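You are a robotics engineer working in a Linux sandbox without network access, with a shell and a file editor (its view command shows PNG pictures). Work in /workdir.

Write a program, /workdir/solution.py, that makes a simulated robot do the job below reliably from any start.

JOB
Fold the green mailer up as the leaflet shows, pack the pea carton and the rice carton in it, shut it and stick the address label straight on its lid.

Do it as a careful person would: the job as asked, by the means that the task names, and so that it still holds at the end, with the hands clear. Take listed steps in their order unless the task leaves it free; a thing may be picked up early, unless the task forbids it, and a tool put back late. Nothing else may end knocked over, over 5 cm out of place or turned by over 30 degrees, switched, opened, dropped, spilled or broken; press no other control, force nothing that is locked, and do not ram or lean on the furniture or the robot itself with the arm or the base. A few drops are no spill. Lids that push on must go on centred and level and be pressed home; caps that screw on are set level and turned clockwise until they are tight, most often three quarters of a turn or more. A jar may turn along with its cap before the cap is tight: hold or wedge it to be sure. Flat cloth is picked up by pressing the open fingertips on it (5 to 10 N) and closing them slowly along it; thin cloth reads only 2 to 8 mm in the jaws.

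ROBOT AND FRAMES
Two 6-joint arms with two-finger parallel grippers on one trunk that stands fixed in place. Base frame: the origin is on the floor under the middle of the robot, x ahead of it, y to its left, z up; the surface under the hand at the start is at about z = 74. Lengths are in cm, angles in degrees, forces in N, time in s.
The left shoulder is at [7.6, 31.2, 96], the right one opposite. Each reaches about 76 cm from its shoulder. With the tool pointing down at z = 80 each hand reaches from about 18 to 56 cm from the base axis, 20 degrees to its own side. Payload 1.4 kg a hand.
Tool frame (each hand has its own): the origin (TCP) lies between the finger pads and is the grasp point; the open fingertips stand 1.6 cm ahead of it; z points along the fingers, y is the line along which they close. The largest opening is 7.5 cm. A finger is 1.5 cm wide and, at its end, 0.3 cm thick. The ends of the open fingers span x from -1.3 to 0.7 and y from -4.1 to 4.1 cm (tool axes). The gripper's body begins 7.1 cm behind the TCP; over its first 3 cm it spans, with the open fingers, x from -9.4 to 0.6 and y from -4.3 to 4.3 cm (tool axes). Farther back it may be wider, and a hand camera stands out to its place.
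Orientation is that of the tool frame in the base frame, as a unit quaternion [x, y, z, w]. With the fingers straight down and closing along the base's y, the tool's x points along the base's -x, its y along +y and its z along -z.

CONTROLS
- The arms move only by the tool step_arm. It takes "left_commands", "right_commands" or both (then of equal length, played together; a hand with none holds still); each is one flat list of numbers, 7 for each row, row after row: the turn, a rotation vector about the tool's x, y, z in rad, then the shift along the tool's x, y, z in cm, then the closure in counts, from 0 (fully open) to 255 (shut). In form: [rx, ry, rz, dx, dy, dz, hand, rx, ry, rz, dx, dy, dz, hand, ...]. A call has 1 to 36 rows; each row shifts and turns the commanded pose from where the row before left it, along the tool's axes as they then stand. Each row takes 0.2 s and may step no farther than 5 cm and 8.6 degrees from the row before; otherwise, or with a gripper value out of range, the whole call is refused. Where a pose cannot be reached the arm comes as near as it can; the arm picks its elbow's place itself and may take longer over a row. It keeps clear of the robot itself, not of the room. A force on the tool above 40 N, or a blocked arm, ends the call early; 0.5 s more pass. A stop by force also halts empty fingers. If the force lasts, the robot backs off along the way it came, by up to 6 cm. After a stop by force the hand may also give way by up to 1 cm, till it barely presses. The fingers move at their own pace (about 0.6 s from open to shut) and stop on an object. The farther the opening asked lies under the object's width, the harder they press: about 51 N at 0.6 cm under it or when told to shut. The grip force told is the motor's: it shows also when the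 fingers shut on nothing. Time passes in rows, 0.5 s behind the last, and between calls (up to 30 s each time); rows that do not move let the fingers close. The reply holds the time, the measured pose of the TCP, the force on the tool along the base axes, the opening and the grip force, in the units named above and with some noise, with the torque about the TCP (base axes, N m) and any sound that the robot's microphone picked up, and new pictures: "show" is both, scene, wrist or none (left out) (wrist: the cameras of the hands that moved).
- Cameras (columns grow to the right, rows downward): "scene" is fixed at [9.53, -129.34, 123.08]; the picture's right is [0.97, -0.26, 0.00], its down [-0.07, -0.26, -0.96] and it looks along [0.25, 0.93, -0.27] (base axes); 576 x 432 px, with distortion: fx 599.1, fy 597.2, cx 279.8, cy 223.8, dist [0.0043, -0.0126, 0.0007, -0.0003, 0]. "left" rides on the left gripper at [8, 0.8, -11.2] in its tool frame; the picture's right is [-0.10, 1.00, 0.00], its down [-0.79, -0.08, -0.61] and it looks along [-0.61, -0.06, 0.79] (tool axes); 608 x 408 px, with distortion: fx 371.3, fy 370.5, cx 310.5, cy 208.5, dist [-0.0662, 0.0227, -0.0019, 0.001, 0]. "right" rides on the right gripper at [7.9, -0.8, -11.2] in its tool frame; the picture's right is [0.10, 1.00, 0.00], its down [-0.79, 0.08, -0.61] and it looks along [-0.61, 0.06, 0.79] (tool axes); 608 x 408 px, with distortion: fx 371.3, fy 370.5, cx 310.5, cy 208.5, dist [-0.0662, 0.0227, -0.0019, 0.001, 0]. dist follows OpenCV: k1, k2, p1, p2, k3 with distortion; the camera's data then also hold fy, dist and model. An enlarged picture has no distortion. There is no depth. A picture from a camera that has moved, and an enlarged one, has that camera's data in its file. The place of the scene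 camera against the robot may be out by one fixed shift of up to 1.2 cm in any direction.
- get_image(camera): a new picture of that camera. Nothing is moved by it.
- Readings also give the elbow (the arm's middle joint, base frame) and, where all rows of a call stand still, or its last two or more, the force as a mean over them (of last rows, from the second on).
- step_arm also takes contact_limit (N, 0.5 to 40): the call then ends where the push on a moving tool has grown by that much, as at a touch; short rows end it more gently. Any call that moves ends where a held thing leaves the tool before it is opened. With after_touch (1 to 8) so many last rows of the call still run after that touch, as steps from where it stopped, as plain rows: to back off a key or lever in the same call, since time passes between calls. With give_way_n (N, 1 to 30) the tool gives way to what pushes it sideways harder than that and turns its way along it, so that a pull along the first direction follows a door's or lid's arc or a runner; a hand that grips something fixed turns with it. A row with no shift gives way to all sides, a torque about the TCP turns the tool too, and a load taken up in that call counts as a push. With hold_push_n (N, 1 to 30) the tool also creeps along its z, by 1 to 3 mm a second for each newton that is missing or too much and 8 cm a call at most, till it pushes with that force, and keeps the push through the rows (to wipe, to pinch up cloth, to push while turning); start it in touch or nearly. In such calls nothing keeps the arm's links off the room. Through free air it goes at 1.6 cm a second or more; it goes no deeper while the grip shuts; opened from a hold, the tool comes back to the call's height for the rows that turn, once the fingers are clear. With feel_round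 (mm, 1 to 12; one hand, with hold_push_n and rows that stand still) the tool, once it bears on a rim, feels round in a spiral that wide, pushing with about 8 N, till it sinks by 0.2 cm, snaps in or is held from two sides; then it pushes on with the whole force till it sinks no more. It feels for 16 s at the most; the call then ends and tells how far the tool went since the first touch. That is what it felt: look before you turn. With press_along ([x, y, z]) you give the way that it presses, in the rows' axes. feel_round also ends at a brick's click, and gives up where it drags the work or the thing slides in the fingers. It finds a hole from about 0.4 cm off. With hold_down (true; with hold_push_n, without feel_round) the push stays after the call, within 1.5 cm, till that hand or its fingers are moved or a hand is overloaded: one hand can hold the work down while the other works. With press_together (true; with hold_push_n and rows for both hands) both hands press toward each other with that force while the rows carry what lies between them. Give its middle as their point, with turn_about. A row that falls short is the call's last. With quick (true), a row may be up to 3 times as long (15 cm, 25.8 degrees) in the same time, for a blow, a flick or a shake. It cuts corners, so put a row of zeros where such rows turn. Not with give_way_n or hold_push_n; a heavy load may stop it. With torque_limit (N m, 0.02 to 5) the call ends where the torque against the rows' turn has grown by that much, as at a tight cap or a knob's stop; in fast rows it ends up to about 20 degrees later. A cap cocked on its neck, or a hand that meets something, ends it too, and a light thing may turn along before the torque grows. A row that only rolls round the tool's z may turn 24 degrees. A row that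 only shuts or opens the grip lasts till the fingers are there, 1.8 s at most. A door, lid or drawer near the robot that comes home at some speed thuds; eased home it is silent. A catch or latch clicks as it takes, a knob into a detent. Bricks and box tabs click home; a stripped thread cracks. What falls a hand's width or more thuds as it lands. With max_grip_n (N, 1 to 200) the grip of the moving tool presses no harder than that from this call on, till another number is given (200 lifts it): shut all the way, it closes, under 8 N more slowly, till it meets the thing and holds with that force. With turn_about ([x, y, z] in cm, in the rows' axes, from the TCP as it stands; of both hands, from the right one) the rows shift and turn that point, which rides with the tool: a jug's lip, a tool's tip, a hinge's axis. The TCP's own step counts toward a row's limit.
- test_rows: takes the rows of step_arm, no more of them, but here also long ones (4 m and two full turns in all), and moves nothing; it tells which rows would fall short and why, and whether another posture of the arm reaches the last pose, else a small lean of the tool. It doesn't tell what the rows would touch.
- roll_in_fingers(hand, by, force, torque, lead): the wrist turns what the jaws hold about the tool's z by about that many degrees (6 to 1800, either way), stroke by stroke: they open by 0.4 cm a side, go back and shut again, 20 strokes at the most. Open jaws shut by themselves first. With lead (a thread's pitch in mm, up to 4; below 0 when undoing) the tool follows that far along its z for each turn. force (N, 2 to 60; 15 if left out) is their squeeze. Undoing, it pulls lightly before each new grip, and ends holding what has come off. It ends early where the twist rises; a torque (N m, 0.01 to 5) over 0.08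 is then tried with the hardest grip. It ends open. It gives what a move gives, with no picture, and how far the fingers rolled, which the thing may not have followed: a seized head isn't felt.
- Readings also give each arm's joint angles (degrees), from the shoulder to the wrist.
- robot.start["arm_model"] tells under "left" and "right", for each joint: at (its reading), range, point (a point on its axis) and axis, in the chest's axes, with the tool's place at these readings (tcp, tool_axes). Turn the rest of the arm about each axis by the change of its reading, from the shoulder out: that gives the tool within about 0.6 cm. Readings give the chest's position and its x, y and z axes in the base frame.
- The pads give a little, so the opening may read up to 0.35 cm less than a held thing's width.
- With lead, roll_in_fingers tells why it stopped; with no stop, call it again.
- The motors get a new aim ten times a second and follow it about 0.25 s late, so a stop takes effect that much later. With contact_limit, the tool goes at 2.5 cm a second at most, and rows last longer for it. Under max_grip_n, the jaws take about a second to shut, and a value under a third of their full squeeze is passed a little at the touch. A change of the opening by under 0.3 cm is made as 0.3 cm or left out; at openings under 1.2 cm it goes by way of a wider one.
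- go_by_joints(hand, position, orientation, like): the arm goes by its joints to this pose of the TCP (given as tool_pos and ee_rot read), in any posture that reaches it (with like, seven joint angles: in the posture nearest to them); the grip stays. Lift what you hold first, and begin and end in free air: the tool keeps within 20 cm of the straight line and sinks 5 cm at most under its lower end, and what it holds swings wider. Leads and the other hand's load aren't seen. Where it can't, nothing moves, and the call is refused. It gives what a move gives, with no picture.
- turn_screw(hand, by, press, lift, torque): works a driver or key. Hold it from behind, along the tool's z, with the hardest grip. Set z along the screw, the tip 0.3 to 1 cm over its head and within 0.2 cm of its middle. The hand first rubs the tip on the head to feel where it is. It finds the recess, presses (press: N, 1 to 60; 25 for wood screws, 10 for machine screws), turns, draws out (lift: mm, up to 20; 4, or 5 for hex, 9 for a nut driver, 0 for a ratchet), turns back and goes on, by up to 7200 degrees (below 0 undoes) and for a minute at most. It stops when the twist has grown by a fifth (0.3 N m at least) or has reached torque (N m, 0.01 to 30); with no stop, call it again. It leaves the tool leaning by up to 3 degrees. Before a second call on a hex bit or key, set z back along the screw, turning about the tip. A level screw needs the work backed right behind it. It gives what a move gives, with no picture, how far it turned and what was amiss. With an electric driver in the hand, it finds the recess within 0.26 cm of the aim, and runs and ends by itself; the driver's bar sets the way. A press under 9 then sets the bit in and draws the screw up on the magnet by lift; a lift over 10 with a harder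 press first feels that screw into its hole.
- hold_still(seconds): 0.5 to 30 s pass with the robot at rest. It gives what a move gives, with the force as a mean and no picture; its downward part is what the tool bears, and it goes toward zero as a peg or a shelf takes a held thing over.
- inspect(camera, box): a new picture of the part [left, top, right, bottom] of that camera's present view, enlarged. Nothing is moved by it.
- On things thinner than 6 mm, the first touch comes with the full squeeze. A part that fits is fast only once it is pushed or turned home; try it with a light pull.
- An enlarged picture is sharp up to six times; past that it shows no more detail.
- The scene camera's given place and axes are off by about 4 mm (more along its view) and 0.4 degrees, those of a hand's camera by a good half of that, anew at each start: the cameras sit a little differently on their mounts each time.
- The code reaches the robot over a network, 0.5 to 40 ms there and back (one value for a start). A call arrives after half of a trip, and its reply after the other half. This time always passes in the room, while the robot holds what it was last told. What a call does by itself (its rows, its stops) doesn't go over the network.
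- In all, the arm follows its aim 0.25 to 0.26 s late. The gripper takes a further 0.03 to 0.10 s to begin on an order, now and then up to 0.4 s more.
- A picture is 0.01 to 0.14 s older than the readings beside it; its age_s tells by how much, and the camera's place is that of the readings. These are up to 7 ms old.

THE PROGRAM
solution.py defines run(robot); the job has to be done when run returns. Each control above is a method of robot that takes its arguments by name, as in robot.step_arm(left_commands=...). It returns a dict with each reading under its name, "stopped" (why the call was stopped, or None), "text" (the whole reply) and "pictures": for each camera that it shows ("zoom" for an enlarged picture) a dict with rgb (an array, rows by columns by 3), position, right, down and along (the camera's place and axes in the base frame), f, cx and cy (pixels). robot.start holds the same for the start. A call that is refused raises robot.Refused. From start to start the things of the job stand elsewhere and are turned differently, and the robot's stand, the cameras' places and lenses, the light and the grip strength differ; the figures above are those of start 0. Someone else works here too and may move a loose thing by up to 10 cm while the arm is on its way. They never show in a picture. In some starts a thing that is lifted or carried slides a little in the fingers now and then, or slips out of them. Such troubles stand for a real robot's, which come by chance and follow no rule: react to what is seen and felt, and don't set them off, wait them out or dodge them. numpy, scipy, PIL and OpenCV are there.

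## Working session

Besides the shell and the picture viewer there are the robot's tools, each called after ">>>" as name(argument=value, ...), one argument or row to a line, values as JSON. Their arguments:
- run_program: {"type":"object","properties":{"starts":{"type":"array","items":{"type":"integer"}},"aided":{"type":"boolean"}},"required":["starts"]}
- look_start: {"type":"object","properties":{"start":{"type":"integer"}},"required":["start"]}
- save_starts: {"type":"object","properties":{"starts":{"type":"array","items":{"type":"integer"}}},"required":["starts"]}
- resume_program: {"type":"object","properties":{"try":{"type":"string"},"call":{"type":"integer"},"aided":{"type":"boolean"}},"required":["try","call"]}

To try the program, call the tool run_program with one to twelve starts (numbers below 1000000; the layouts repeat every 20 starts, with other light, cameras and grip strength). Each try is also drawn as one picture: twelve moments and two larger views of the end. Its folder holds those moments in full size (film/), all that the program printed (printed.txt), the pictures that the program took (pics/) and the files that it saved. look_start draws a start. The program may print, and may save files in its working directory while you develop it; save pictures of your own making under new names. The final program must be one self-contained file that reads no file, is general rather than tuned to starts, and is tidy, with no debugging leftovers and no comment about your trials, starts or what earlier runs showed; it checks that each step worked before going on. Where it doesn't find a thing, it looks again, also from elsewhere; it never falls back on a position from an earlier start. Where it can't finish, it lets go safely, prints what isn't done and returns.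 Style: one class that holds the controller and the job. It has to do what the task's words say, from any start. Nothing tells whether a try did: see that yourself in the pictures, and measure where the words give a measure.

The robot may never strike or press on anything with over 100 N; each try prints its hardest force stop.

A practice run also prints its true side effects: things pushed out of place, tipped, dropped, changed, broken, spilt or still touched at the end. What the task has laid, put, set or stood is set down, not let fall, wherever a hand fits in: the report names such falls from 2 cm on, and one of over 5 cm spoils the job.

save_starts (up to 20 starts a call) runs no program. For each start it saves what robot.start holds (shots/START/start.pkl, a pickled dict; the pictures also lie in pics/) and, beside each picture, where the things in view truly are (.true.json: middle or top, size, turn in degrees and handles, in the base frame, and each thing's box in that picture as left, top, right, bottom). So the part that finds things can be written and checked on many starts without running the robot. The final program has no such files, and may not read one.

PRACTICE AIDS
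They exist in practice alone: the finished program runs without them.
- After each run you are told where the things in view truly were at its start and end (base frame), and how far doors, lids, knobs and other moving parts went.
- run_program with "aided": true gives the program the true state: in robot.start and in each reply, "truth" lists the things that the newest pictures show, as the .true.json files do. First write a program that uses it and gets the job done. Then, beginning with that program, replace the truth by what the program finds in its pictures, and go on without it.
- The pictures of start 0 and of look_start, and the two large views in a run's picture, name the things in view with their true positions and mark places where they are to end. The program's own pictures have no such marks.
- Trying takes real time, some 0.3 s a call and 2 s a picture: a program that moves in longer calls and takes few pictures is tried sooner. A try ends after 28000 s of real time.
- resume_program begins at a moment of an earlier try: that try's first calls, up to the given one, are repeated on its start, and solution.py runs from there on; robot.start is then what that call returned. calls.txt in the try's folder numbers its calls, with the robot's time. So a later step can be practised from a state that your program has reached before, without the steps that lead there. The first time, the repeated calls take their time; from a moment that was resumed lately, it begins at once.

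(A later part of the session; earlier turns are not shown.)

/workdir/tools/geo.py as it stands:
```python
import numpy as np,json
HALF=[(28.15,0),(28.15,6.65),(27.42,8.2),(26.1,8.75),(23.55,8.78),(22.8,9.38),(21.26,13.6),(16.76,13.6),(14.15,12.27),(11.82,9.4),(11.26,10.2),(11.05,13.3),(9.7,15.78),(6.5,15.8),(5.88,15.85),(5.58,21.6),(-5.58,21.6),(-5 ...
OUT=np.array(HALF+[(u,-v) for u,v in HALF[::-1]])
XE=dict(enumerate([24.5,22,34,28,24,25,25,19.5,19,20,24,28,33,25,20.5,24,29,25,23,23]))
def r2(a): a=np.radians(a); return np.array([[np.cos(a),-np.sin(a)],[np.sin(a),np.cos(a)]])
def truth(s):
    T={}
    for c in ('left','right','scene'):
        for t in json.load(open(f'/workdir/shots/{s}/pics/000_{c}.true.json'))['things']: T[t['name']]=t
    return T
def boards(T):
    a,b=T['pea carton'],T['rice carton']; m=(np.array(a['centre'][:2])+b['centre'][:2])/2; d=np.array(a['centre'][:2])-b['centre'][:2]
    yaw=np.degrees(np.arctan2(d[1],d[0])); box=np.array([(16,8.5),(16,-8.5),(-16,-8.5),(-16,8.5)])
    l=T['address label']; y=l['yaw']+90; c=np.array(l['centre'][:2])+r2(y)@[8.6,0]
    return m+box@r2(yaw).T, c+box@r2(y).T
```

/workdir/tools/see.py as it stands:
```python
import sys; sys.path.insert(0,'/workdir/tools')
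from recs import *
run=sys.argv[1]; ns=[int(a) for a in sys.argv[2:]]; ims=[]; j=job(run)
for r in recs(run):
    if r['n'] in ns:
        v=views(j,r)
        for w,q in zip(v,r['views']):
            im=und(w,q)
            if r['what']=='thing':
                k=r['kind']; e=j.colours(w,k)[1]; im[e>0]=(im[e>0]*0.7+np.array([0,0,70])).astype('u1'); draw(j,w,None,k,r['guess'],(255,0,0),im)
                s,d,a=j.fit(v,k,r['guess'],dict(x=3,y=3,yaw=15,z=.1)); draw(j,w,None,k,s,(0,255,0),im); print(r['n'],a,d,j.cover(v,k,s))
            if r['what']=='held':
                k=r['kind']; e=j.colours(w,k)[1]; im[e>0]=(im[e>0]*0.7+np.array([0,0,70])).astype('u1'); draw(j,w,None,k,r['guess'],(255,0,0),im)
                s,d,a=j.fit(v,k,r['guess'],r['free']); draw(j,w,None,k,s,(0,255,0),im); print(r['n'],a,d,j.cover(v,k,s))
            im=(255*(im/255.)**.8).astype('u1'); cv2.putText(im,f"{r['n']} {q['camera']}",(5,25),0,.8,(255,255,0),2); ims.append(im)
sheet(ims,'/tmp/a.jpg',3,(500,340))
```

```bash
cd /workdir; for r in 063_start0 064_start0 065_start0 066_start0 067_start0 068_start0; do echo == $r; tail -n 22 runs/$r/printed.txt | cut -c1-200; done; cd tools; python3 see.py 077_start111 316 318 334
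```

```text
== 063_start0
[6] press  | 42.0 -0.3 15.0 
     [ 0.8 -0.1  0.6] [-1.  1. 15.] 0.0 | [0. 0. 0.] 0.0 0 [82.3, 82.5]
[9] pinch45  | 42.0 -0.3 15.0 
     [-2.3 -0.1  2.3] [-2. -2.  5.] 0.02 | [0.1 0.2 1. ] 0.0 0 [82.3, 84.4]
[11] pull  | 42.0 -0.3 15.0 
     [-2.2 -0.2  2.7] [  3.   0. -11.] 0.03 | [0.1 0.2 1.1] 0.0 0 [82.3, 84.6]
[14] roll5  | 42.0 -0.3 15.0 
     [-1.2  0.   3.4] [-2.  4.  1.] 0.02 | [0.2 0.5 1.5] 0.0 0 [82.3, 85.5]
[16] pull  | 42.0 -0.3 15.0 
     [-1.1 -0.1  3.8] [ 0.  2. -8.] 0.02 | [0.2 0.5 1.5] 0.0 0 [82.3, 85.5]
[19] in  | 42.0 -0.3 15.0 
     [-1.1  0.6  2.8] [-0.  1.  5.] 0.27 | [0.2 0.5 1.5] 0.0 0 [82.3, 85.5]
[21] shut  | 42.0 -0.3 15.0 
     [-1.1  0.7  2.5] [ 0. -2. -1.] 0.03 | [-0.1  1.7  2.3] 0.0 20 [82.4, 86.9]
[23] pull  | 42.0 -0.3 15.0 
     [-1.   0.6  4.6] [-1.  2. -2.] 0.03 | [-0.4  1.5  3.3] 0.0 34 [82.4, 89.0]
[25] end  | 42.0 -0.3 15.0 
     [-1.   0.6  6.5] [ 1. -0. -2.] 0.03 | [-0.4  1.5  5. ] 0.0 36 [83.8, 90.9]
== 064_start0
cycle0.35 [-1.9 -0.3  2.3] [ 0 -4  0] 0.02 [0.1 0.2 1.1] 0
cycle1.0 [-2.  -0.3  2. ] [-1  2  3] 0.2 [0.1 0.2 0.9] 0
in [-2.  -0.1  2.3] [-6  0  7] 0.03 [0.2 0.3 1.1] 0
down [-2.6  0.   1.8] [-1 -1 14] 0.09 [0.2 0.2 0.9] 0
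left [-1.8  0.1  2.6] [-1 -4  1] 0.02 [0.2 0.3 1.1] 0
right [-2.2 -0.3  2.3] [ 0 10  0] 0.02 [0.2 0.3 1.1] 0
fwd [-1.8 -0.1  2.5] [-4 -1  2] 0.03 [0.3 0.3 1.1] 0
twist10 [-2.1 -0.1  2.5] [1 0 3] 0.07 [0.2 0.2 1.1] 0
twist-10 [-2.  -0.   2.4] [ 0 -6 -1] 0.12 [0.3 0.2 1.1] 0
plane14 [-2.1 -0.3  3. ] [-1  4  3] 0.03 [0.3 0.2 1. ] 0
plane-14 [-2.  -0.1  1.8] [ 2 -5 -3] 0.03 [0.2 0.3 1.1] 0
roll20 [-1.4  0.1  3. ] [-1  0  2] 0.02 [0.3 0.4 1.4] 0
roll0 [-0.9  0.   3.5] [-2  3  3] 0.02 [0.4 0.6 1.5] 0
   short right 0.1cm 5deg
roll-15 [-0.5 -0.1  3.5] [ 2 -2  4] 0.02 [0.4 0.7 1.5] 0
   short right 0.2cm 7deg
   short right 0.1cm 6deg
   short right 0.1cm 5deg
roll5 [-1.1 -0.   3.3] [ 3 -3  2] 0.02 [0.4 0.6 1.5] 0
down [-1.2 -0.3  2.8] [ 2  0 16] 0.02 [0.4 0.6 1.5] 0
cycle0.35 [-1.  -0.3  2.5] [1 1 2] 0.03 [0.4 0.6 1.5] 0
cycle1.0 [-1.  -0.2  2.4] [1 1 2] 0.03 [0.4 0.6 1.5] 0
== 065_start0
pinch45 [-2.7 -3.7  0.9] [-1  0  2] 0.0 [0. 0. 0.] 0
v-3.4 [-2.9 -3.7  0.9] [0 5 1] 0.0 [0. 0. 0.] 0
FREE [-2.8 -3.8  2.6] [ 1  0 -1] 0.0 [0. 0. 0.] 0
[8] free  | 42.0 -0.3 15.0 
== 066_start0
flap L[ 9.6 -6.5 16.3] F[-3  2  8] w0.20 t[76 51]
[41] flap rest bw=91 fw=90 lbe=90 lfe=90 liw=97 llw=91 low=90 lwt=82 riw=95 rlw=93 row=90 rwt=84 tf=102 | 40.9 -1.9 -5.0 
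[45] flap bw=91 fw=90 lbe=90 lfe=90 liw=97 llw=91 low=90 lwt=82 riw=95 rlw=93 row=90 rwt=84 tf=53
on L[ 1.9 -1.2 17. ] F[2 0 5] w3.91 t[-2 36]
44 L[-5.1 -1.4 11. ] F[3 3 2] w3.94 t[ 9 37]
[48] 44 bw=91 fw=90 lbe=90 lfe=90 liw=97 llw=91 low=90 lwt=82 l=50 riw=95 rlw=93 row=90 rwt=84 tf=91 | 40.9 -1.9 -5.0 
B on L[-5.7 -2.4 10.3] F[2 2 1] w3.91 t[ 8 34] R[ 2.7 -5.9  5.6] F[4 0 7] w0.00 t[-1 40]
[50] B on bw=92 fw=90 lbe=90 lfe=90 liw=97 llw=91 low=90 lwt=82 l=77 riw=95 rlw=93 row=90 rwt=84 tf=59 | 40.4 -1.8 -6.0 
g40 N4 e[-0.9  1.7  0.5] L[-3.5 -2.7  9.8] F[1 1 1] w3.91 t[15 34]
g35 N2 e[-0.2  1.6  0.9] L[-4.1 -2.6  8.4] F[ 2  1 -1] w3.60 t[18 34]
g29 N2 e[0.3 1.4 0.7] L[-5.  -2.4  7.5] F[ 6  2 -2] w3.60 t[23 35]
[54] g29 bw=92 fw=90 lbe=90 lfe=90 liw=97 llw=91 low=90 lwt=82 l=86 riw=95 rlw=93 row=90 rwt=84 tf=55 | 39.9 -1.8 -8.0 
g24 N2 e[0.2 1.3 0.4] L[-5.1 -2.3  6.8] F[0 1 3] w3.60 t[27 36]
g19 N2 e[-0.1  1.1 -0.1] L[-4.8 -2.1  6.3] F[0 0 2] w3.89 t[32 36]
[60] g19 bw=92 fw=90 lbe=90 lfe=90 liw=97 llw=91 low=90 lwt=82 l=86 riw=95 rlw=93 row=90 rwt=84 tf=52 | 39.9 -1.8 -8.0 
g14 N2 e[-0.8  0.7 -0.9] L[-4.5 -1.7  6.1] F[ 0 -1  4] w4.18 t[36 37]
[65] g14 bw=91 fw=91 lbe=90 lfe=90 liw=97 llw=91 low=90 lwt=82 l=86 riw=95 rlw=93 row=90 rwt=84 tf=49 | 39.9 -1.8 -8.0 
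home L[-0.5 -1.9  6.9] F[ 2 -2 19] w5.88 t[11 36]
[70] home bw=92 fw=91 lbe=90 lfe=90 liw=97 llw=91 low=90 lwt=82 l=87 riw=95 rlw=93 row=90 rwt=84 tf=37 | 39.9 -1.8 -8.0 
[74] shut bw=91 fw=91 lbe=90 lfe=90 liw=97 llw=91 low=90 lwt=82 l=54 riw=95 rlw=93 row=90 rwt=84 tf=49 | 39.9 -1.8 -7.0 
[78] shut bw=91 fw=91 lbe=90 lfe=90 liw=97 llw=91 low=90 lwt=82 l=54 riw=95 rlw=93 row=90 rwt=84 tf=49
[ 8.9 17.5]
== 067_start0
on L[ 2.3 -1.  17.3] F[5 2 6] w3.91 t[ 0 36]
48 L[-4.1 -1.  11.9] F[3 2 3] w3.96 t[10 36]
[6] 48 bw=91 fw=90 lbe=90 lfe=90 liw=97 llw=91 low=90 lwt=82 l=42 rlw=93 row=90 rwt=84 tf=102 | 40.9 -1.9 -5.0 
B on L[-4.1 -1.  11.8] F[2 1 4] w3.96 t[10 36] R[ 7.7 -0.6 -0.1] F[ 2 -1 12] w0.00 t[-13  36]
[8] B on bw=91 fw=90 lbe=90 lfe=90 liw=97 llw=91 low=90 lwt=82 l=42 riw=95 rlw=93 row=90 rwt=84 tf=102 | 40.9 -1.9 -5.0 
STOP stopped in row 3 (left hand): the held thing left the tool; the comman {'left': array([1.9, 4.3])}
   at stop L[-4.  -0.9 11.4] F[0 0 2] w3.72 t[12 37] R[ 7.8 -0.3  0.1] F[4 2 0] w0.00 t[-13  37]
g43 N5 e[-0.4  0.1  0.3] L[-3.7 -1.1 10.6] F[-1  1  6] w3.71 t[13 36]
g38 N4 e[-0.5  0.  -0.1] L[-3.6 -1.   9.9] F[0 2 3] w3.67 t[18 36]
[13] g38 bw=91 fw=90 lbe=90 lfe=90 liw=97 llw=91 low=90 lwt=82 l=50 riw=95 rlw=93 row=90 rwt=84 tf=122 | 40.9 -1.9 -5.0 
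g30 N3 e[-0.5 -0.  -0.2] L[-4.1 -1.   8.5] F[1 2 2] w3.67 t[25 36]
g24 N2 e[-0.5 -0.1 -0.4] L[-4.4 -0.9  7.5] F[0 1 4] w3.67 t[30 36]
[19] g24 bw=91 fw=90 lbe=90 lfe=90 liw=97 llw=91 low=90 lwt=82 l=61 riw=95 rlw=93 row=90 rwt=84 tf=121 | 40.9 -1.9 -5.0 
g19 N2 e[-0.3 -0.1 -0.3] L[-4.6 -0.9  6.5] F[-3 -2  7] w3.71 t[33 36]
[24] g19 bw=91 fw=90 lbe=90 lfe=90 liw=97 llw=91 low=90 lwt=82 l=66 riw=95 rlw=93 row=90 rwt=84 tf=120 | 40.9 -1.9 -5.0 
g14 N2 e[-0.5 -0.1 -0.3] L[-4.8 -0.9  5.5] F[-3 -1  7] w4.06 t[35 36]
[29] g14 bw=91 fw=90 lbe=90 lfe=90 liw=97 llw=91 low=90 lwt=82 l=71 riw=95 rlw=93 row=90 rwt=84 tf=118 | 40.9 -1.9 -5.0 
home L[-1.5 -1.5  6.3] F[-2 -2 20] w5.98 t[ 9 35]
[34] home bw=91 fw=87 lbe=90 lfe=90 liw=97 llw=91 low=90 lwt=82 l=81 riw=95 rlw=93 row=90 rwt=84 tf=96 | 39.7 -1.6 -5.0 
[38] shut bw=90 fw=88 lbe=90 lfe=90 liw=97 llw=91 low=90 lwt=82 l=83 riw=95 rlw=93 row=90 rwt=84 tf=94 | 39.5 -1.4 -5.0 
[42] shut bw=90 fw=88 lbe=90 lfe=90 liw=97 llw=91 low=90 lwt=82 l=83 riw=95 rlw=93 row=90 rwt=84 tf=94
[ 8.5 16.4]
== 068_start0
[27] shut bw=91 fw=89 lbe=90 lfe=90 liw=97 llw=91 low=90 lwt=82 l=91 rfe=90 riw=95 rlw=93 row=90 rwt=84 tf=88
label grip 45
STOP stopped in row 36 (right hand): the held thing left the tool; the comm {'right': array([0.7, 0.9])}
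   at stop L[ 28.9 -60.3   8.3] F[ 0  0 -1] w0.00 t[ 0 21] R[-2.5 -0.1  1.4] F[0 0 2] w0.49 t[46 27]
[31] round bw=91 fw=89 lbe=90 lfe=90 liw=97 llw=91 low=90 lwt=82 l=91 rfe=90 riw=95 rlw=93 row=90 rwt=84 tf=88 | 41.7 -1.9 -5.0 
pinch R[-2.2 -0.4  2.3] F[ 0 -2  1] w0.03 t[47 27]
twist-19 R[-1.9 -0.5  4.2] F[ 0 -1 -3] w0.03 t[45 27]
[36] off bw=91 fw=89 lbe=90 lfe=90 liw=97 llw=91 low=90 lwt=82 l=91 rfe=90 riw=95 rlw=93 row=90 rwt=84 tf=88 | 41.7 -1.9 -5.0 
[38] over bw=91 fw=89 lbe=90 lfe=90 liw=97 llw=91 low=90 lwt=82 l=91 rfe=90 riw=95 rlw=93 row=90 rwt=84 tf=88 | 41.7 -1.9 -5.0 
[40] t50 bw=91 fw=89 lbe=90 lfe=90 liw=97 llw=91 low=90 lwt=82 l=91 rfe=90 riw=95 rlw=93 row=90 rwt=84 tf=88 | 41.7 -1.9 -5.0 
[ 3.1 -0.4 11.3]
[42] t35 bw=91 fw=89 lbe=90 lfe=90 liw=97 llw=91 low=90 lwt=82 l=91 rfe=90 riw=95 rlw=93 row=90 rwt=84 tf=88 | 41.7 -1.9 -5.0 
[ 2.  -0.4 10.1]
[44] t18 bw=91 fw=89 lbe=90 lfe=90 liw=97 llw=91 low=90 lwt=82 l=91 rfe=90 riw=95 rlw=93 row=90 rwt=84 tf=88 | 41.7 -1.9 -5.0 
[ 1.3 -0.6  8.5]
laid R[-1.6 -2.6  5.3] F[ 0 -3  7] w0.03 t[39 26]
[46] laid bw=91 fw=89 lbe=90 lfe=90 liw=97 llw=91 low=90 lwt=82 l=92 rfe=90 riw=95 rlw=93 row=90 rwt=84 tf=88 | 41.8 -1.8 -5.0 
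   short right 0.1cm 4deg
[51] free bw=91 fw=89 lbe=90 lfe=90 liw=97 llw=91 low=90 lwt=82 l=92 rfe=90 riw=95 rlw=93 row=90 rwt=84 tf=88 | 41.8 -1.9 -4.0 
[53] label bw=91 fw=89 lbe=90 lfe=90 liw=97 llw=91 low=90 lwt=82 l=92 rfe=90 riw=95 rlw=93 row=90 rwt=84 tf=88 | 41.8 -1.9 -4.0 
[ 0.6 -1.   5.4] {'name': 'address label', 'centre': [42.2, -2.9, 79.4], 'size': [10.0, 9.2, 0.0], 'yaw': -91.0, 'tilt': 2, 'foot_top_z': [79.2, 79.6]}
[ 9.2 18. ]
316 54 {'x': np.float64(0.2734075251202098), 'y': np.float64(0.2593065060779151), 'yaw': np.float64(0.8261183970929444), 'z': np.float64(0.0949665928400042)} [82.96  2.34]
318 46 {'x': np.float64(0.2969385193030769), 'y': np.float64(0.25702351787471794), 'yaw': np.float64(0.9396775061938955), 'z': np.float64(0.0898098588023048)} [52.72  3.58]
334 47 {'x': np.float64(0.2950034015125851), 'y': np.float64(0.2560465388902099), 'yaw': np.float64(0.9333628639374444), 'z': np.float64(0.08951575476067812)} [53.23  3.1 ]
```

View /tmp/a.jpg

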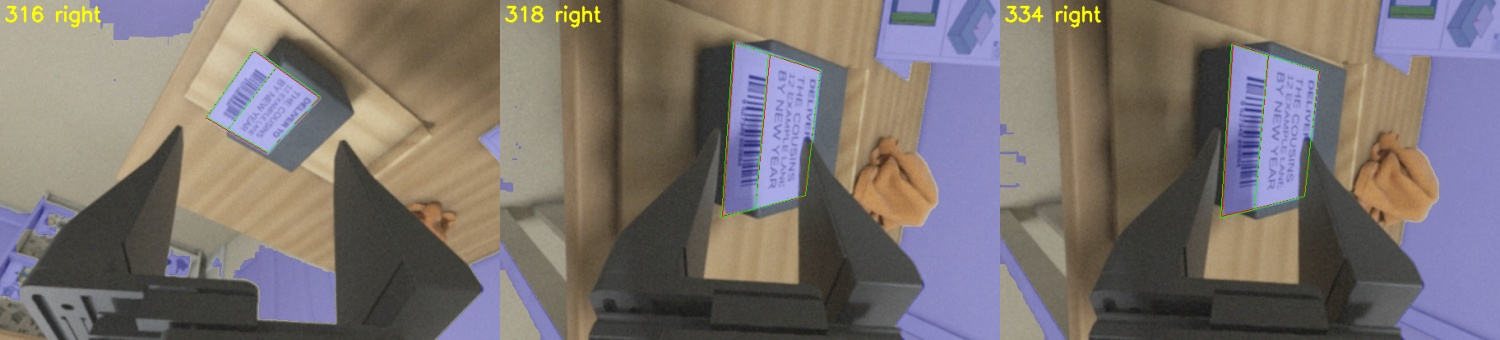

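```bash
cd /workdir; for r in 060_start0 061_start3 062_start3 062_start17 063_start17 063_start3 063_start15 064_start15 065_start3 065_start17; do echo == $r; tail -n 14 runs/$r/printed.txt | cut -c1-170; done; echo; head -n 12 runs/063_start0/printed.txt | cut -c1-150;  head -n 8 runs/064_start0/printed.txt | cut -c1-150; sed -n '/^def run/,$p' runs/065_start3/solution.py | cut -c1-240
```

```text
== 060_start0
off R[-1.6  0.   3.8] F[  4   0 -16] w0.03 t[54 25]
[79] off bw=91 fw=91 lbe=90 lfe=90 liw=97 llw=90 low=90 lwt=82 l=51 rfe=90 riw=95 rlw=89 row=90 rwt=84 tf=48 | 44.1 5.8 6.0 
[80] off bw=91 fw=91 lbe=90 lfe=90 liw=97 llw=90 low=90 lwt=82 l=51 rfe=90 riw=95 rlw=89 row=90 rwt=84 tf=48 | 44.1 5.8 6.0 
{'name': 'address label', 'centre': [37.4, -43.9, 84.3], 'size': [10.0, 9.2, 0.0], 'yaw': -63.0, 'tilt': 5, 'foot_top_z': [82.7, 85.9]}
STOP stopped in row 9 (right hand): the held thing left the tool; the comma {'right': array([0.5, 0.6])}
   at stop L[ -3.2 -24.2  16.9] F[-2  0  0] w0.00 t[ 8 18] R[ -8.5 -26.3  16.8] F[-2 -1  0] w0.00 t[48 31]
[84] over bw=91 fw=91 lbe=90 lfe=90 liw=97 llw=90 low=90 lwt=82 l=51 rfe=90 riw=95 rlw=89 row=90 rwt=84 tf=48 | 44.1 5.8 6.0 
[86] z13 bw=91 fw=91 lbe=90 lfe=90 liw=97 llw=90 low=90 lwt=82 l=51 rfe=90 riw=95 rlw=89 row=90 rwt=84 tf=48 | 44.1 5.8 6.0 
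[88] z10 bw=91 fw=91 lbe=90 lfe=90 liw=97 llw=90 low=90 lwt=82 l=58 rfe=90 riw=95 rlw=89 row=90 rwt=84 tf=48 | 44.7 6.0 6.0 
[90] z7 bw=90 fw=91 lbe=90 lfe=90 liw=97 llw=90 low=90 lwt=82 l=72 rfe=90 riw=95 rlw=89 row=90 rwt=84 tf=48 | 45.8 6.5 8.0 
[95] free bw=92 fw=91 lbe=90 lfe=90 liw=97 llw=90 low=90 lwt=82 l=86 rfe=90 riw=95 rlw=89 row=90 rwt=84 tf=48 | 45.8 6.5 8.0 
[97] label bw=91 fw=91 lbe=90 lfe=90 liw=97 llw=90 low=90 lwt=82 l=53 rfe=90 riw=95 rlw=89 row=90 rwt=84 tf=48 | 45.8 6.4 8.0 
[-21.4 -41.6   8.4] {'name': 'address label', 'centre': [27.3, -37.9, 82.4], 'size': [10.0, 9.2, 0.0], 'yaw': -119.0, 'tilt': 0, 'foot_top_z': [82.3, 82.5]}
[10.  17.8]
== 061_start3
  File "<frozen runpy>", line 203, in _run_module_as_main
  File "<frozen runpy>", line 88, in _run_code
  File "solution.py", line 478, in run
    c=C(robot); labx(c)
                ~~~~^^^
  File "solution.py", line 469, in labx
    c.go(A=[P((-2.6,v,0.6),R(),n=4)])
    ~~~~^^^^^^^^^^^^^^^^^^^^^^^^^^^^^
  File "solution.py", line 132, in go
    if not soft: s.snap('stop'); raise SystemError('stopped')
                                 ^^^^^^^^^^^^^^^^^^^^^^^^^^^^
SystemError: stopped
== 062_start3
[15] poke-2.2  | 42.6 -6.7 2.0 
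     [-3.6 -2.2  1. ] [-1.  3. -1.] 4.97 | [0.  0.1 0.6] 0.0 0 [82.3, 83.8]
[18] poke-4.2  | 42.6 -6.7 2.0 
     [-3.6 -4.1  1. ] [-0.  0. -3.] 4.97 | [0.  0.1 0.6] 0.0 0 [82.3, 83.7]
[21] pinch 2.2 -3.2  | 42.6 -6.7 2.0 
     [-3.   2.1  0.8] [-0.  1.  1.] 0.02 | [0.2 0.1 0.7] 0.0 0 [82.3, 83.9]
[23] pull  | 42.6 -6.7 2.0 
     [-3.   2.   1.1] [  4.  -2. -10.] 0.02 | [0.2 0.1 0.8] 0.0 0 [82.3, 84.2]
[26] pinch -3.8 -2.6  | 42.6 -6.7 2.0 
     [-2.4 -4.   0.6] [-0.  2.  1.] 0.0 | [0.  0.1 0.7] 0.0 0 [82.3, 84.0]
[28] pull  | 42.6 -6.7 2.0 
     [-2.4 -3.8  2.5] [-0.  1. -3.] 0.0 | [-0.1  0.4  1.8] 1.0 18 [82.4, 86.0]
[30] end  | 42.6 -6.7 2.0 
     [-2.7 -3.9  4.8] [ 0.  0. -1.] 0.0 | [-0.9  0.3  2.9] 3.0 37 [82.4, 88.2]
== 062_start17
[11] pinch -3.8 -3.4  | 38.5 -10.5 13.0 
     [-3.5 -3.7 -0. ] [-2. -0.  0.] 0.58 | [-0.1 -0.2  0.5] 1.0 0 [82.4, 83.4]
[13] pull  | 38.5 -10.5 13.0 
     [-3.5 -3.7  0.4] [  1.   0. -12.] 0.61 | [-0.  -0.2  0.6] 1.0 0 [82.4, 83.6]
[16] pinch 3.8 -2.6  | 38.5 -10.5 13.0 
     [-2.8  4.1  0.1] [-1.  0. -0.] 0.9 | [-0.  -0.2  0.5] 1.0 0 [82.4, 83.4]
[18] pull  | 38.5 -10.5 13.0 
     [-3.2  4.2  0.6] [ -1.  -0. -11.] 0.48 | [ 0.1 -0.2  0.7] 1.0 0 [82.4, 83.8]
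[21] pinch 3.8 -2  | 38.5 -10.5 13.0 
     [-2.4  4.3  0.2] [-4.  2.  1.] 0.9 | [ 0.2 -0.   0.5] 0.0 0 [82.4, 83.4]
[23] pull  | 38.5 -10.5 13.0 
     [-1.7  3.9  1.8] [  2.   0. -10.] 0.67 | [ 1.3 -0.3  1.6] 1.0 8 [83.0, 85.0]
[26] end  | 38.5 -10.5 13.0 
     [-1.9  3.6  5.1] [-0. -2. -3.] 0.0 | [ 0.1 -0.2  0. ] 1.0 0 [82.3, 82.5]
== 063_start17
[8] roll15  | 38.5 -10.5 13.0 
     [-2.5 -0.1  0.7] [-4.  7. -0.] 0.03 | [1.2 0.  1.5] 0.0 0 [82.4, 85.5]
[10] in  | 38.5 -10.5 13.0 
     [-2.2 -0.7 -0.2] [-4.  0. 10.] 0.26 | [0.1 0.2 1.5] 0.0 0 [82.3, 85.5]
[12] shut  | 38.5 -10.5 13.0 
     [-2.4 -0.7  0. ] [-2.  3. -1.] 0.03 | [0.1 0.2 1.5] 0.0 0 [82.3, 85.5]
[14] pull  | 38.5 -10.5 13.0 
     [-2.4 -0.7  0.2] [  1.   3. -13.] 0.03 | [0.1 0.2 1.5] 1.0 0 [82.3, 85.5]
[17] in  | 38.5 -10.5 13.0 
     [-1.9 -0.5 -0.2] [-6. -1. 13.] 0.7 | [0.1 0.2 1.5] 0.0 0 [82.3, 85.4]
[19] shut  | 38.5 -10.5 13.0 
     [-2.3 -0.4  0.1] [-0. -3. -2.] 0.0 | [0.1 0.2 1.5] 0.0 0 [82.3, 85.5]
[21] pull  | 38.5 -10.5 13.0 
     [-2.3 -0.5  0.2] [  3.  -3. -12.] 0.0 | [0.1 0.2 1.5] 0.0 0 [82.3, 85.5]
== 063_start3
[6] pinch60  | 42.6 -6.7 2.0 
     [-2.8 -0.2  0.9] [-2. -1.  2.] 0.02 | [0.1 0.1 0.7] 0.0 0 [82.3, 84.0]
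[8] in  | 42.6 -6.7 2.0 
     [-1.7 -0.5  0.3] [-9.  2.  6.] 0.28 | [0.1 0.1 0.7] 0.0 0 [82.3, 83.9]
[10] shut  | 42.6 -6.7 2.0 
     [-1.7 -0.6  0.4] [ 1. -3. -2.] 0.02 | [0.1 0.1 0.7] 0.0 0 [82.3, 84.0]
[12] pull  | 42.6 -6.7 2.0 
     [-1.9 -0.7  0.6] [  8.  -5. -12.] 0.02 | [0.1 0.1 0.8] 0.0 0 [82.3, 84.1]
[15] in  | 42.6 -6.7 2.0 
     [-0.2 -0.6  0.5] [-9.  3.  6.] 0.76 | [1.4 0.  0.7] 0.0 0 [82.3, 83.8]
[17] shut  | 42.6 -6.7 2.0 
     [-0.2 -0.7  0.3] [ 3. -5. -3.] 0.02 | [1.5 0.  0.7] 0.0 0 [82.3, 84.0]
[19] pull  | 42.6 -6.7 2.0 
     [-0.4 -0.8  0.4] [ 4.  1. -7.] 0.02 | [1.5 0.1 0.8] 0.0 0 [82.3, 84.1]
== 063_start15
[6] pinch30  | 37.7 -6.8 -5.0 
     [-2.2  0.   1.2] [ 2. -3. -0.] 0.03 | [0.  0.2 1.3] 0.0 0 [82.3, 85.2]
[8] in  | 37.7 -6.8 -5.0 
     [-1.6  0.1  0.5] [-6.  3.  9.] 0.24 | [0.  0.1 1.4] 0.0 0 [82.3, 85.3]
[10] shut  | 37.7 -6.8 -5.0 
     [-1.7  0.1  0.6] [ 1. -3.  0.] 0.03 | [0.  0.1 1.3] 0.0 0 [82.3, 85.1]
[12] pull  | 37.7 -6.8 -5.0 
     [-1.8  0.1  0.7] [  3.  -1. -11.] 0.03 | [0.  0.1 1.3] 0.0 0 [82.3, 85.2]
[15] in  | 37.7 -6.8 -5.0 
     [-1.2  0.2  0.6] [-11.  -0.  11.] 0.78 | [0.  0.1 1.5] 0.0 0 [82.3, 85.4]
[17] shut  | 37.7 -6.8 -5.0 
     [-1.6  0.2  0.6] [ 1. -3. -2.] 0.03 | [0.1 0.2 1.3] 0.0 0 [82.3, 85.2]
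[19] pull  | 37.7 -6.8 -5.0 
     [-1.7  0.1  0.7] [  4.  -2. -11.] 0.03 | [0.1 0.2 1.3] 0.0 0 [82.3, 85.2]
== 064_start15
   short right 0.2cm 8deg
   short right 0.2cm 7deg
   short right 0.1cm 6deg
roll10 [-1.8 -0.3  1.6] [ 4 -6  1] 0.03 [0.  0.2 1.5] 0
down [-1.8 -0.4  0.8] [ 1  1 13] 0.03 [0.  0.2 1.5] 0
cycle0.35 [-1.8 -0.4  1.2] [0 0 2] 0.03 [0.  0.2 1.5] 0
cycle1.0 [-1.8 -0.4  1.3] [0 0 0] 0.03 [0.  0.2 1.5] 0
left [-1.8  0.1  1.5] [ 0 -5  1] 0.03 [0.  0.2 1.5] 0
right [-1.9 -0.7  1.4] [-1  7  0] 0.03 [0.  0.2 1.5] 0
fwd [-1.5 -0.4  1.5] [-7  1  0] 0.03 [0.  0.2 1.5] 0
twist10 [-1.8 -0.5  1.6] [ 2 -3  1] 0.09 [0.  0.2 1.5] 0
twist-10 [-1.8 -0.2  1.7] [-3  2  0] 0.09 [0.  0.2 1.6] 0
FREE [-1.8 -0.4  2.9] [-2  3 -3] 0.03 [0.1 0.1 2.2] 18
[41] free  | 37.7 -6.8 -5.0 
== 065_start3
pinch45 [-2.4 -0.3  1.2] [-2 -2  3] 0.02 [0.  0.1 1.1] 0
v0 [-2.4 -0.4  1.2] [-1  3  0] 0.02 [0.  0.1 1.1] 0
deep [-1.8 -0.6  0.6] [0 4 0] 0.02 [0.  0.1 1. ] 0
twist-10 [-1.8 -0.4  0.6] [2 1 0] 0.07 [0.  0.1 1.1] 0
twist10 [-1.8 -0.6  0.6] [-1 -2  3] 0.07 [0.  0.1 1.1] 0
twist-18 [-1.7 -0.5  0.5] [3 0 0] 0.18 [0.1 0.2 1.2] 0
FREE [-1.8 -0.6  2.4] [ 0  1 -3] 0.02 [-0.2  0.1  2.8] 39
[22] free  | 42.6 -6.7 2.0 
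== 065_start17
pinch45 [-3.2 -3.5 -0.1] [-3  0  1] 0.7 [ 0.1 -0.   0.8] 0
v-3.4 [-3.4 -3.7 -0.1] [1 1 0] 0.7 [ 0.1 -0.   0.8] 0
deep [-3.4 -3.7 -0.1] [-2  5  0] 0.58 [ 0.1 -0.   0.8] 0
twist-10 [-3.4 -3.5 -0. ] [ 1 -2  0] 0.58 [ 0.1 -0.   0.8] 0
twist10 [-3.5 -3.8  0. ] [-2 -1  4] 0.54 [ 0.1 -0.   0.9] 0
twist-18 [-3.4 -3.4  0.5] [-1  0 -1] 0.03 [0.1 0.2 1.2] 0
FREE [-3.2 -3.8  1.9] [-1  0 -2] 0.03 [ 0.2 -0.3  2.3] 38
[22] free  | 38.5 -10.5 13.0 

[6] press  | 42.0 -0.3 15.0 
     [ 0.8 -0.1  0.6] [-1.  1. 15.] 0.0 | [0. 0. 0.] 0.0 0 [82.3, 82.5]
[9] pinch45  | 42.0 -0.3 15.0 
     [-2.3 -0.1  2.3] [-2. -2.  5.] 0.02 | [0.1 0.2 1. ] 0.0 0 [82.3, 84.4]
[11] pull  | 42.0 -0.3 15.0 
     [-2.2 -0.2  2.7] [  3.   0. -11.] 0.03 | [0.1 0.2 1.1] 0.0 0 [82.3, 84.6]
[14] roll5  | 42.0 -0.3 15.0 
     [-1.2  0.   3.4] [-2.  4.  1.] 0.02 | [0.2 0.5 1.5] 0.0 0 [82.3, 85.5]
[16] pull  | 42.0 -0.3 15.0 
     [-1.1 -0.1  3.8] [ 0.  2. -8.] 0.02 | [0.2 0.5 1.5] 0.0 0 [82.3, 85.5]
[19] in  | 42.0 -0.3 15.0 
     [-1.1  0.6  2.8] [-0.  1.  5.] 0.27 | [0.2 0.5 1.5] 0.0 0 [82.3, 85.5]
pinch45 [-2.  -0.2  2.2] [-2 -3  6] 0.02 [0.1 0.2 1. ] 0
cycle0.35 [-1.9 -0.3  2.3] [ 0 -4  0] 0.02 [0.1 0.2 1.1] 0
cycle1.0 [-2.  -0.3  2. ] [-1  2  3] 0.2 [0.1 0.2 0.9] 0
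in [-2.  -0.1  2.3] [-6  0  7] 0.03 [0.2 0.3 1.1] 0
down [-2.6  0.   1.8] [-1 -1 14] 0.09 [0.2 0.2 0.9] 0
left [-1.8  0.1  2.6] [-1 -4  1] 0.02 [0.2 0.3 1.1] 0
right [-2.2 -0.3  2.3] [ 0 10  0] 0.02 [0.2 0.3 1.1] 0
fwd [-1.8 -0.1  2.5] [-4 -1  2] 0.03 [0.3 0.3 1.1] 0
def run(robot):
    c=C(robot); labx(c)
```

```bash
cd /workdir; python3 - <<'E'
import sys; sys.path.insert(0,'tools')
from geo import truth
for k in (0,3,11):
    T=truth(k)
    for n in T:
        if 'label' in n: print(k,{a:b for a,b in T[n].items() if a not in ('box',)})
E
ls runs/062_start3 runs/062_start3/pics | head -40; sed -n '/^def labx/,/^def run/p' runs/062_start3/solution.py | cut -c1-250
```

```text
0 {'name': 'address label', 'centre': [36.8, -44.4, 82.4], 'size': [10.0, 9.2, 0.0], 'yaw': -67.0, 'tilt': 0, 'foot_top_z': [82.3, 82.5]}
3 {'name': 'address label', 'centre': [44.4, -45.5, 82.4], 'size': [10.0, 9.2, 0.0], 'yaw': -83.0, 'tilt': 0, 'foot_top_z': [82.3, 82.5]}
11 {'name': 'address label', 'centre': [39.5, -47.9, 82.4], 'size': [10.0, 9.2, 0.0], 'yaw': -90.0, 'tilt': 0, 'foot_top_z': [82.3, 82.5]}
runs/062_start3:
calls.txt
film
film.png
pics
printed.txt
sheet0.png
solution.py

runs/062_start3/pics:
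000_left.json
000_left.png
000_right.json
000_right.png
000_scene.json
000_scene.png
001_scene.json
001_scene.png
007_zoom.json
007_zoom.png
011_zoom.json
011_zoom.png
014_zoom.json
014_zoom.png
018_zoom.json
018_zoom.png
021_zoom.json
021_zoom.png
025_zoom.json
025_zoom.png
027_zoom.json
027_zoom.png
031_zoom.json
031_zoom.png
033_zoom.json
033_zoom.png
035_zoom.json
035_zoom.png
def labx(c):
    k=np.argmin(np.linalg.norm(np.array(LAY)-c.o[:2],axis=1)); c.use('right'); t=c.T['address label']; c.at(t['centre'],t['yaw']+90); o0=V(*t['centre'])
    R=H(60,16,-90)
    def log(tag):
        c.snap(tag,cam='right',box=(170,50,470,265)); l=c.T['address label']; print('    ',c.where(c.A),np.round(c.force(c.A)),c.r['right_width'],'|',c.M.T@(l['centre']-o0),l['yaw']-t['yaw'],l.get('tilt'),l.get('foot_top_z')); return l
    c.go(A=[P((-8,0,9),R,3,-1),P((-7.5,0,-0.6),R,3,-1)])
    if k==3:
        for v in (4.2,2.2,0,-2.2,-4.2):
            c.go(A=[P((-7,v,-1.5),R,5,-1),P((-3.6,v,-1.5),R,5,-1,n=3),P((-3.6,v,1.0),R,5,-1,n=4)]); log(f'poke{v}'); c.go(A=[P((-6.5,v,0),R,5,-1,n=3)])
    for v,u in {1:((0,-2.2),(0,-1.7),(0,-1.2),(3.8,-2.6)),17:((3.8,-3.4),(-3.8,-3.4),(3.8,-2.6),(3.8,-2))}.get(k,((2.2,-3.2),(-3.8,-2.6),(3.8,-2.6),(3.8,-2))):
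        c.go(A=[P((-7,v,-0.6),R,3,-1),P((u-0.8,v,-1.0),R,3,-1,n=4),P((u-0.4,v,-0.3),R,1.5,-1,n=3),P((u,v,0.4),R,0,n=4),P((u,v,0.4),R,0,n=2)]); log(f'pinch {v} {u}')
        c.go(A=[P((u+0.5,v,3.2),R,n=4)],soft=True); l=log('pull')
        if c.where(c.A)[2]>2.5: break
        c.go(A=[P((u,v,0.6),R,n=3),P((u,v,0.6),R,3,n=4),P((-7,v,0.6),R,3,n=3)])
    c.go(A=[P((u,v,5),R,n=4)],soft=True); log('end')
def run(robot):
```

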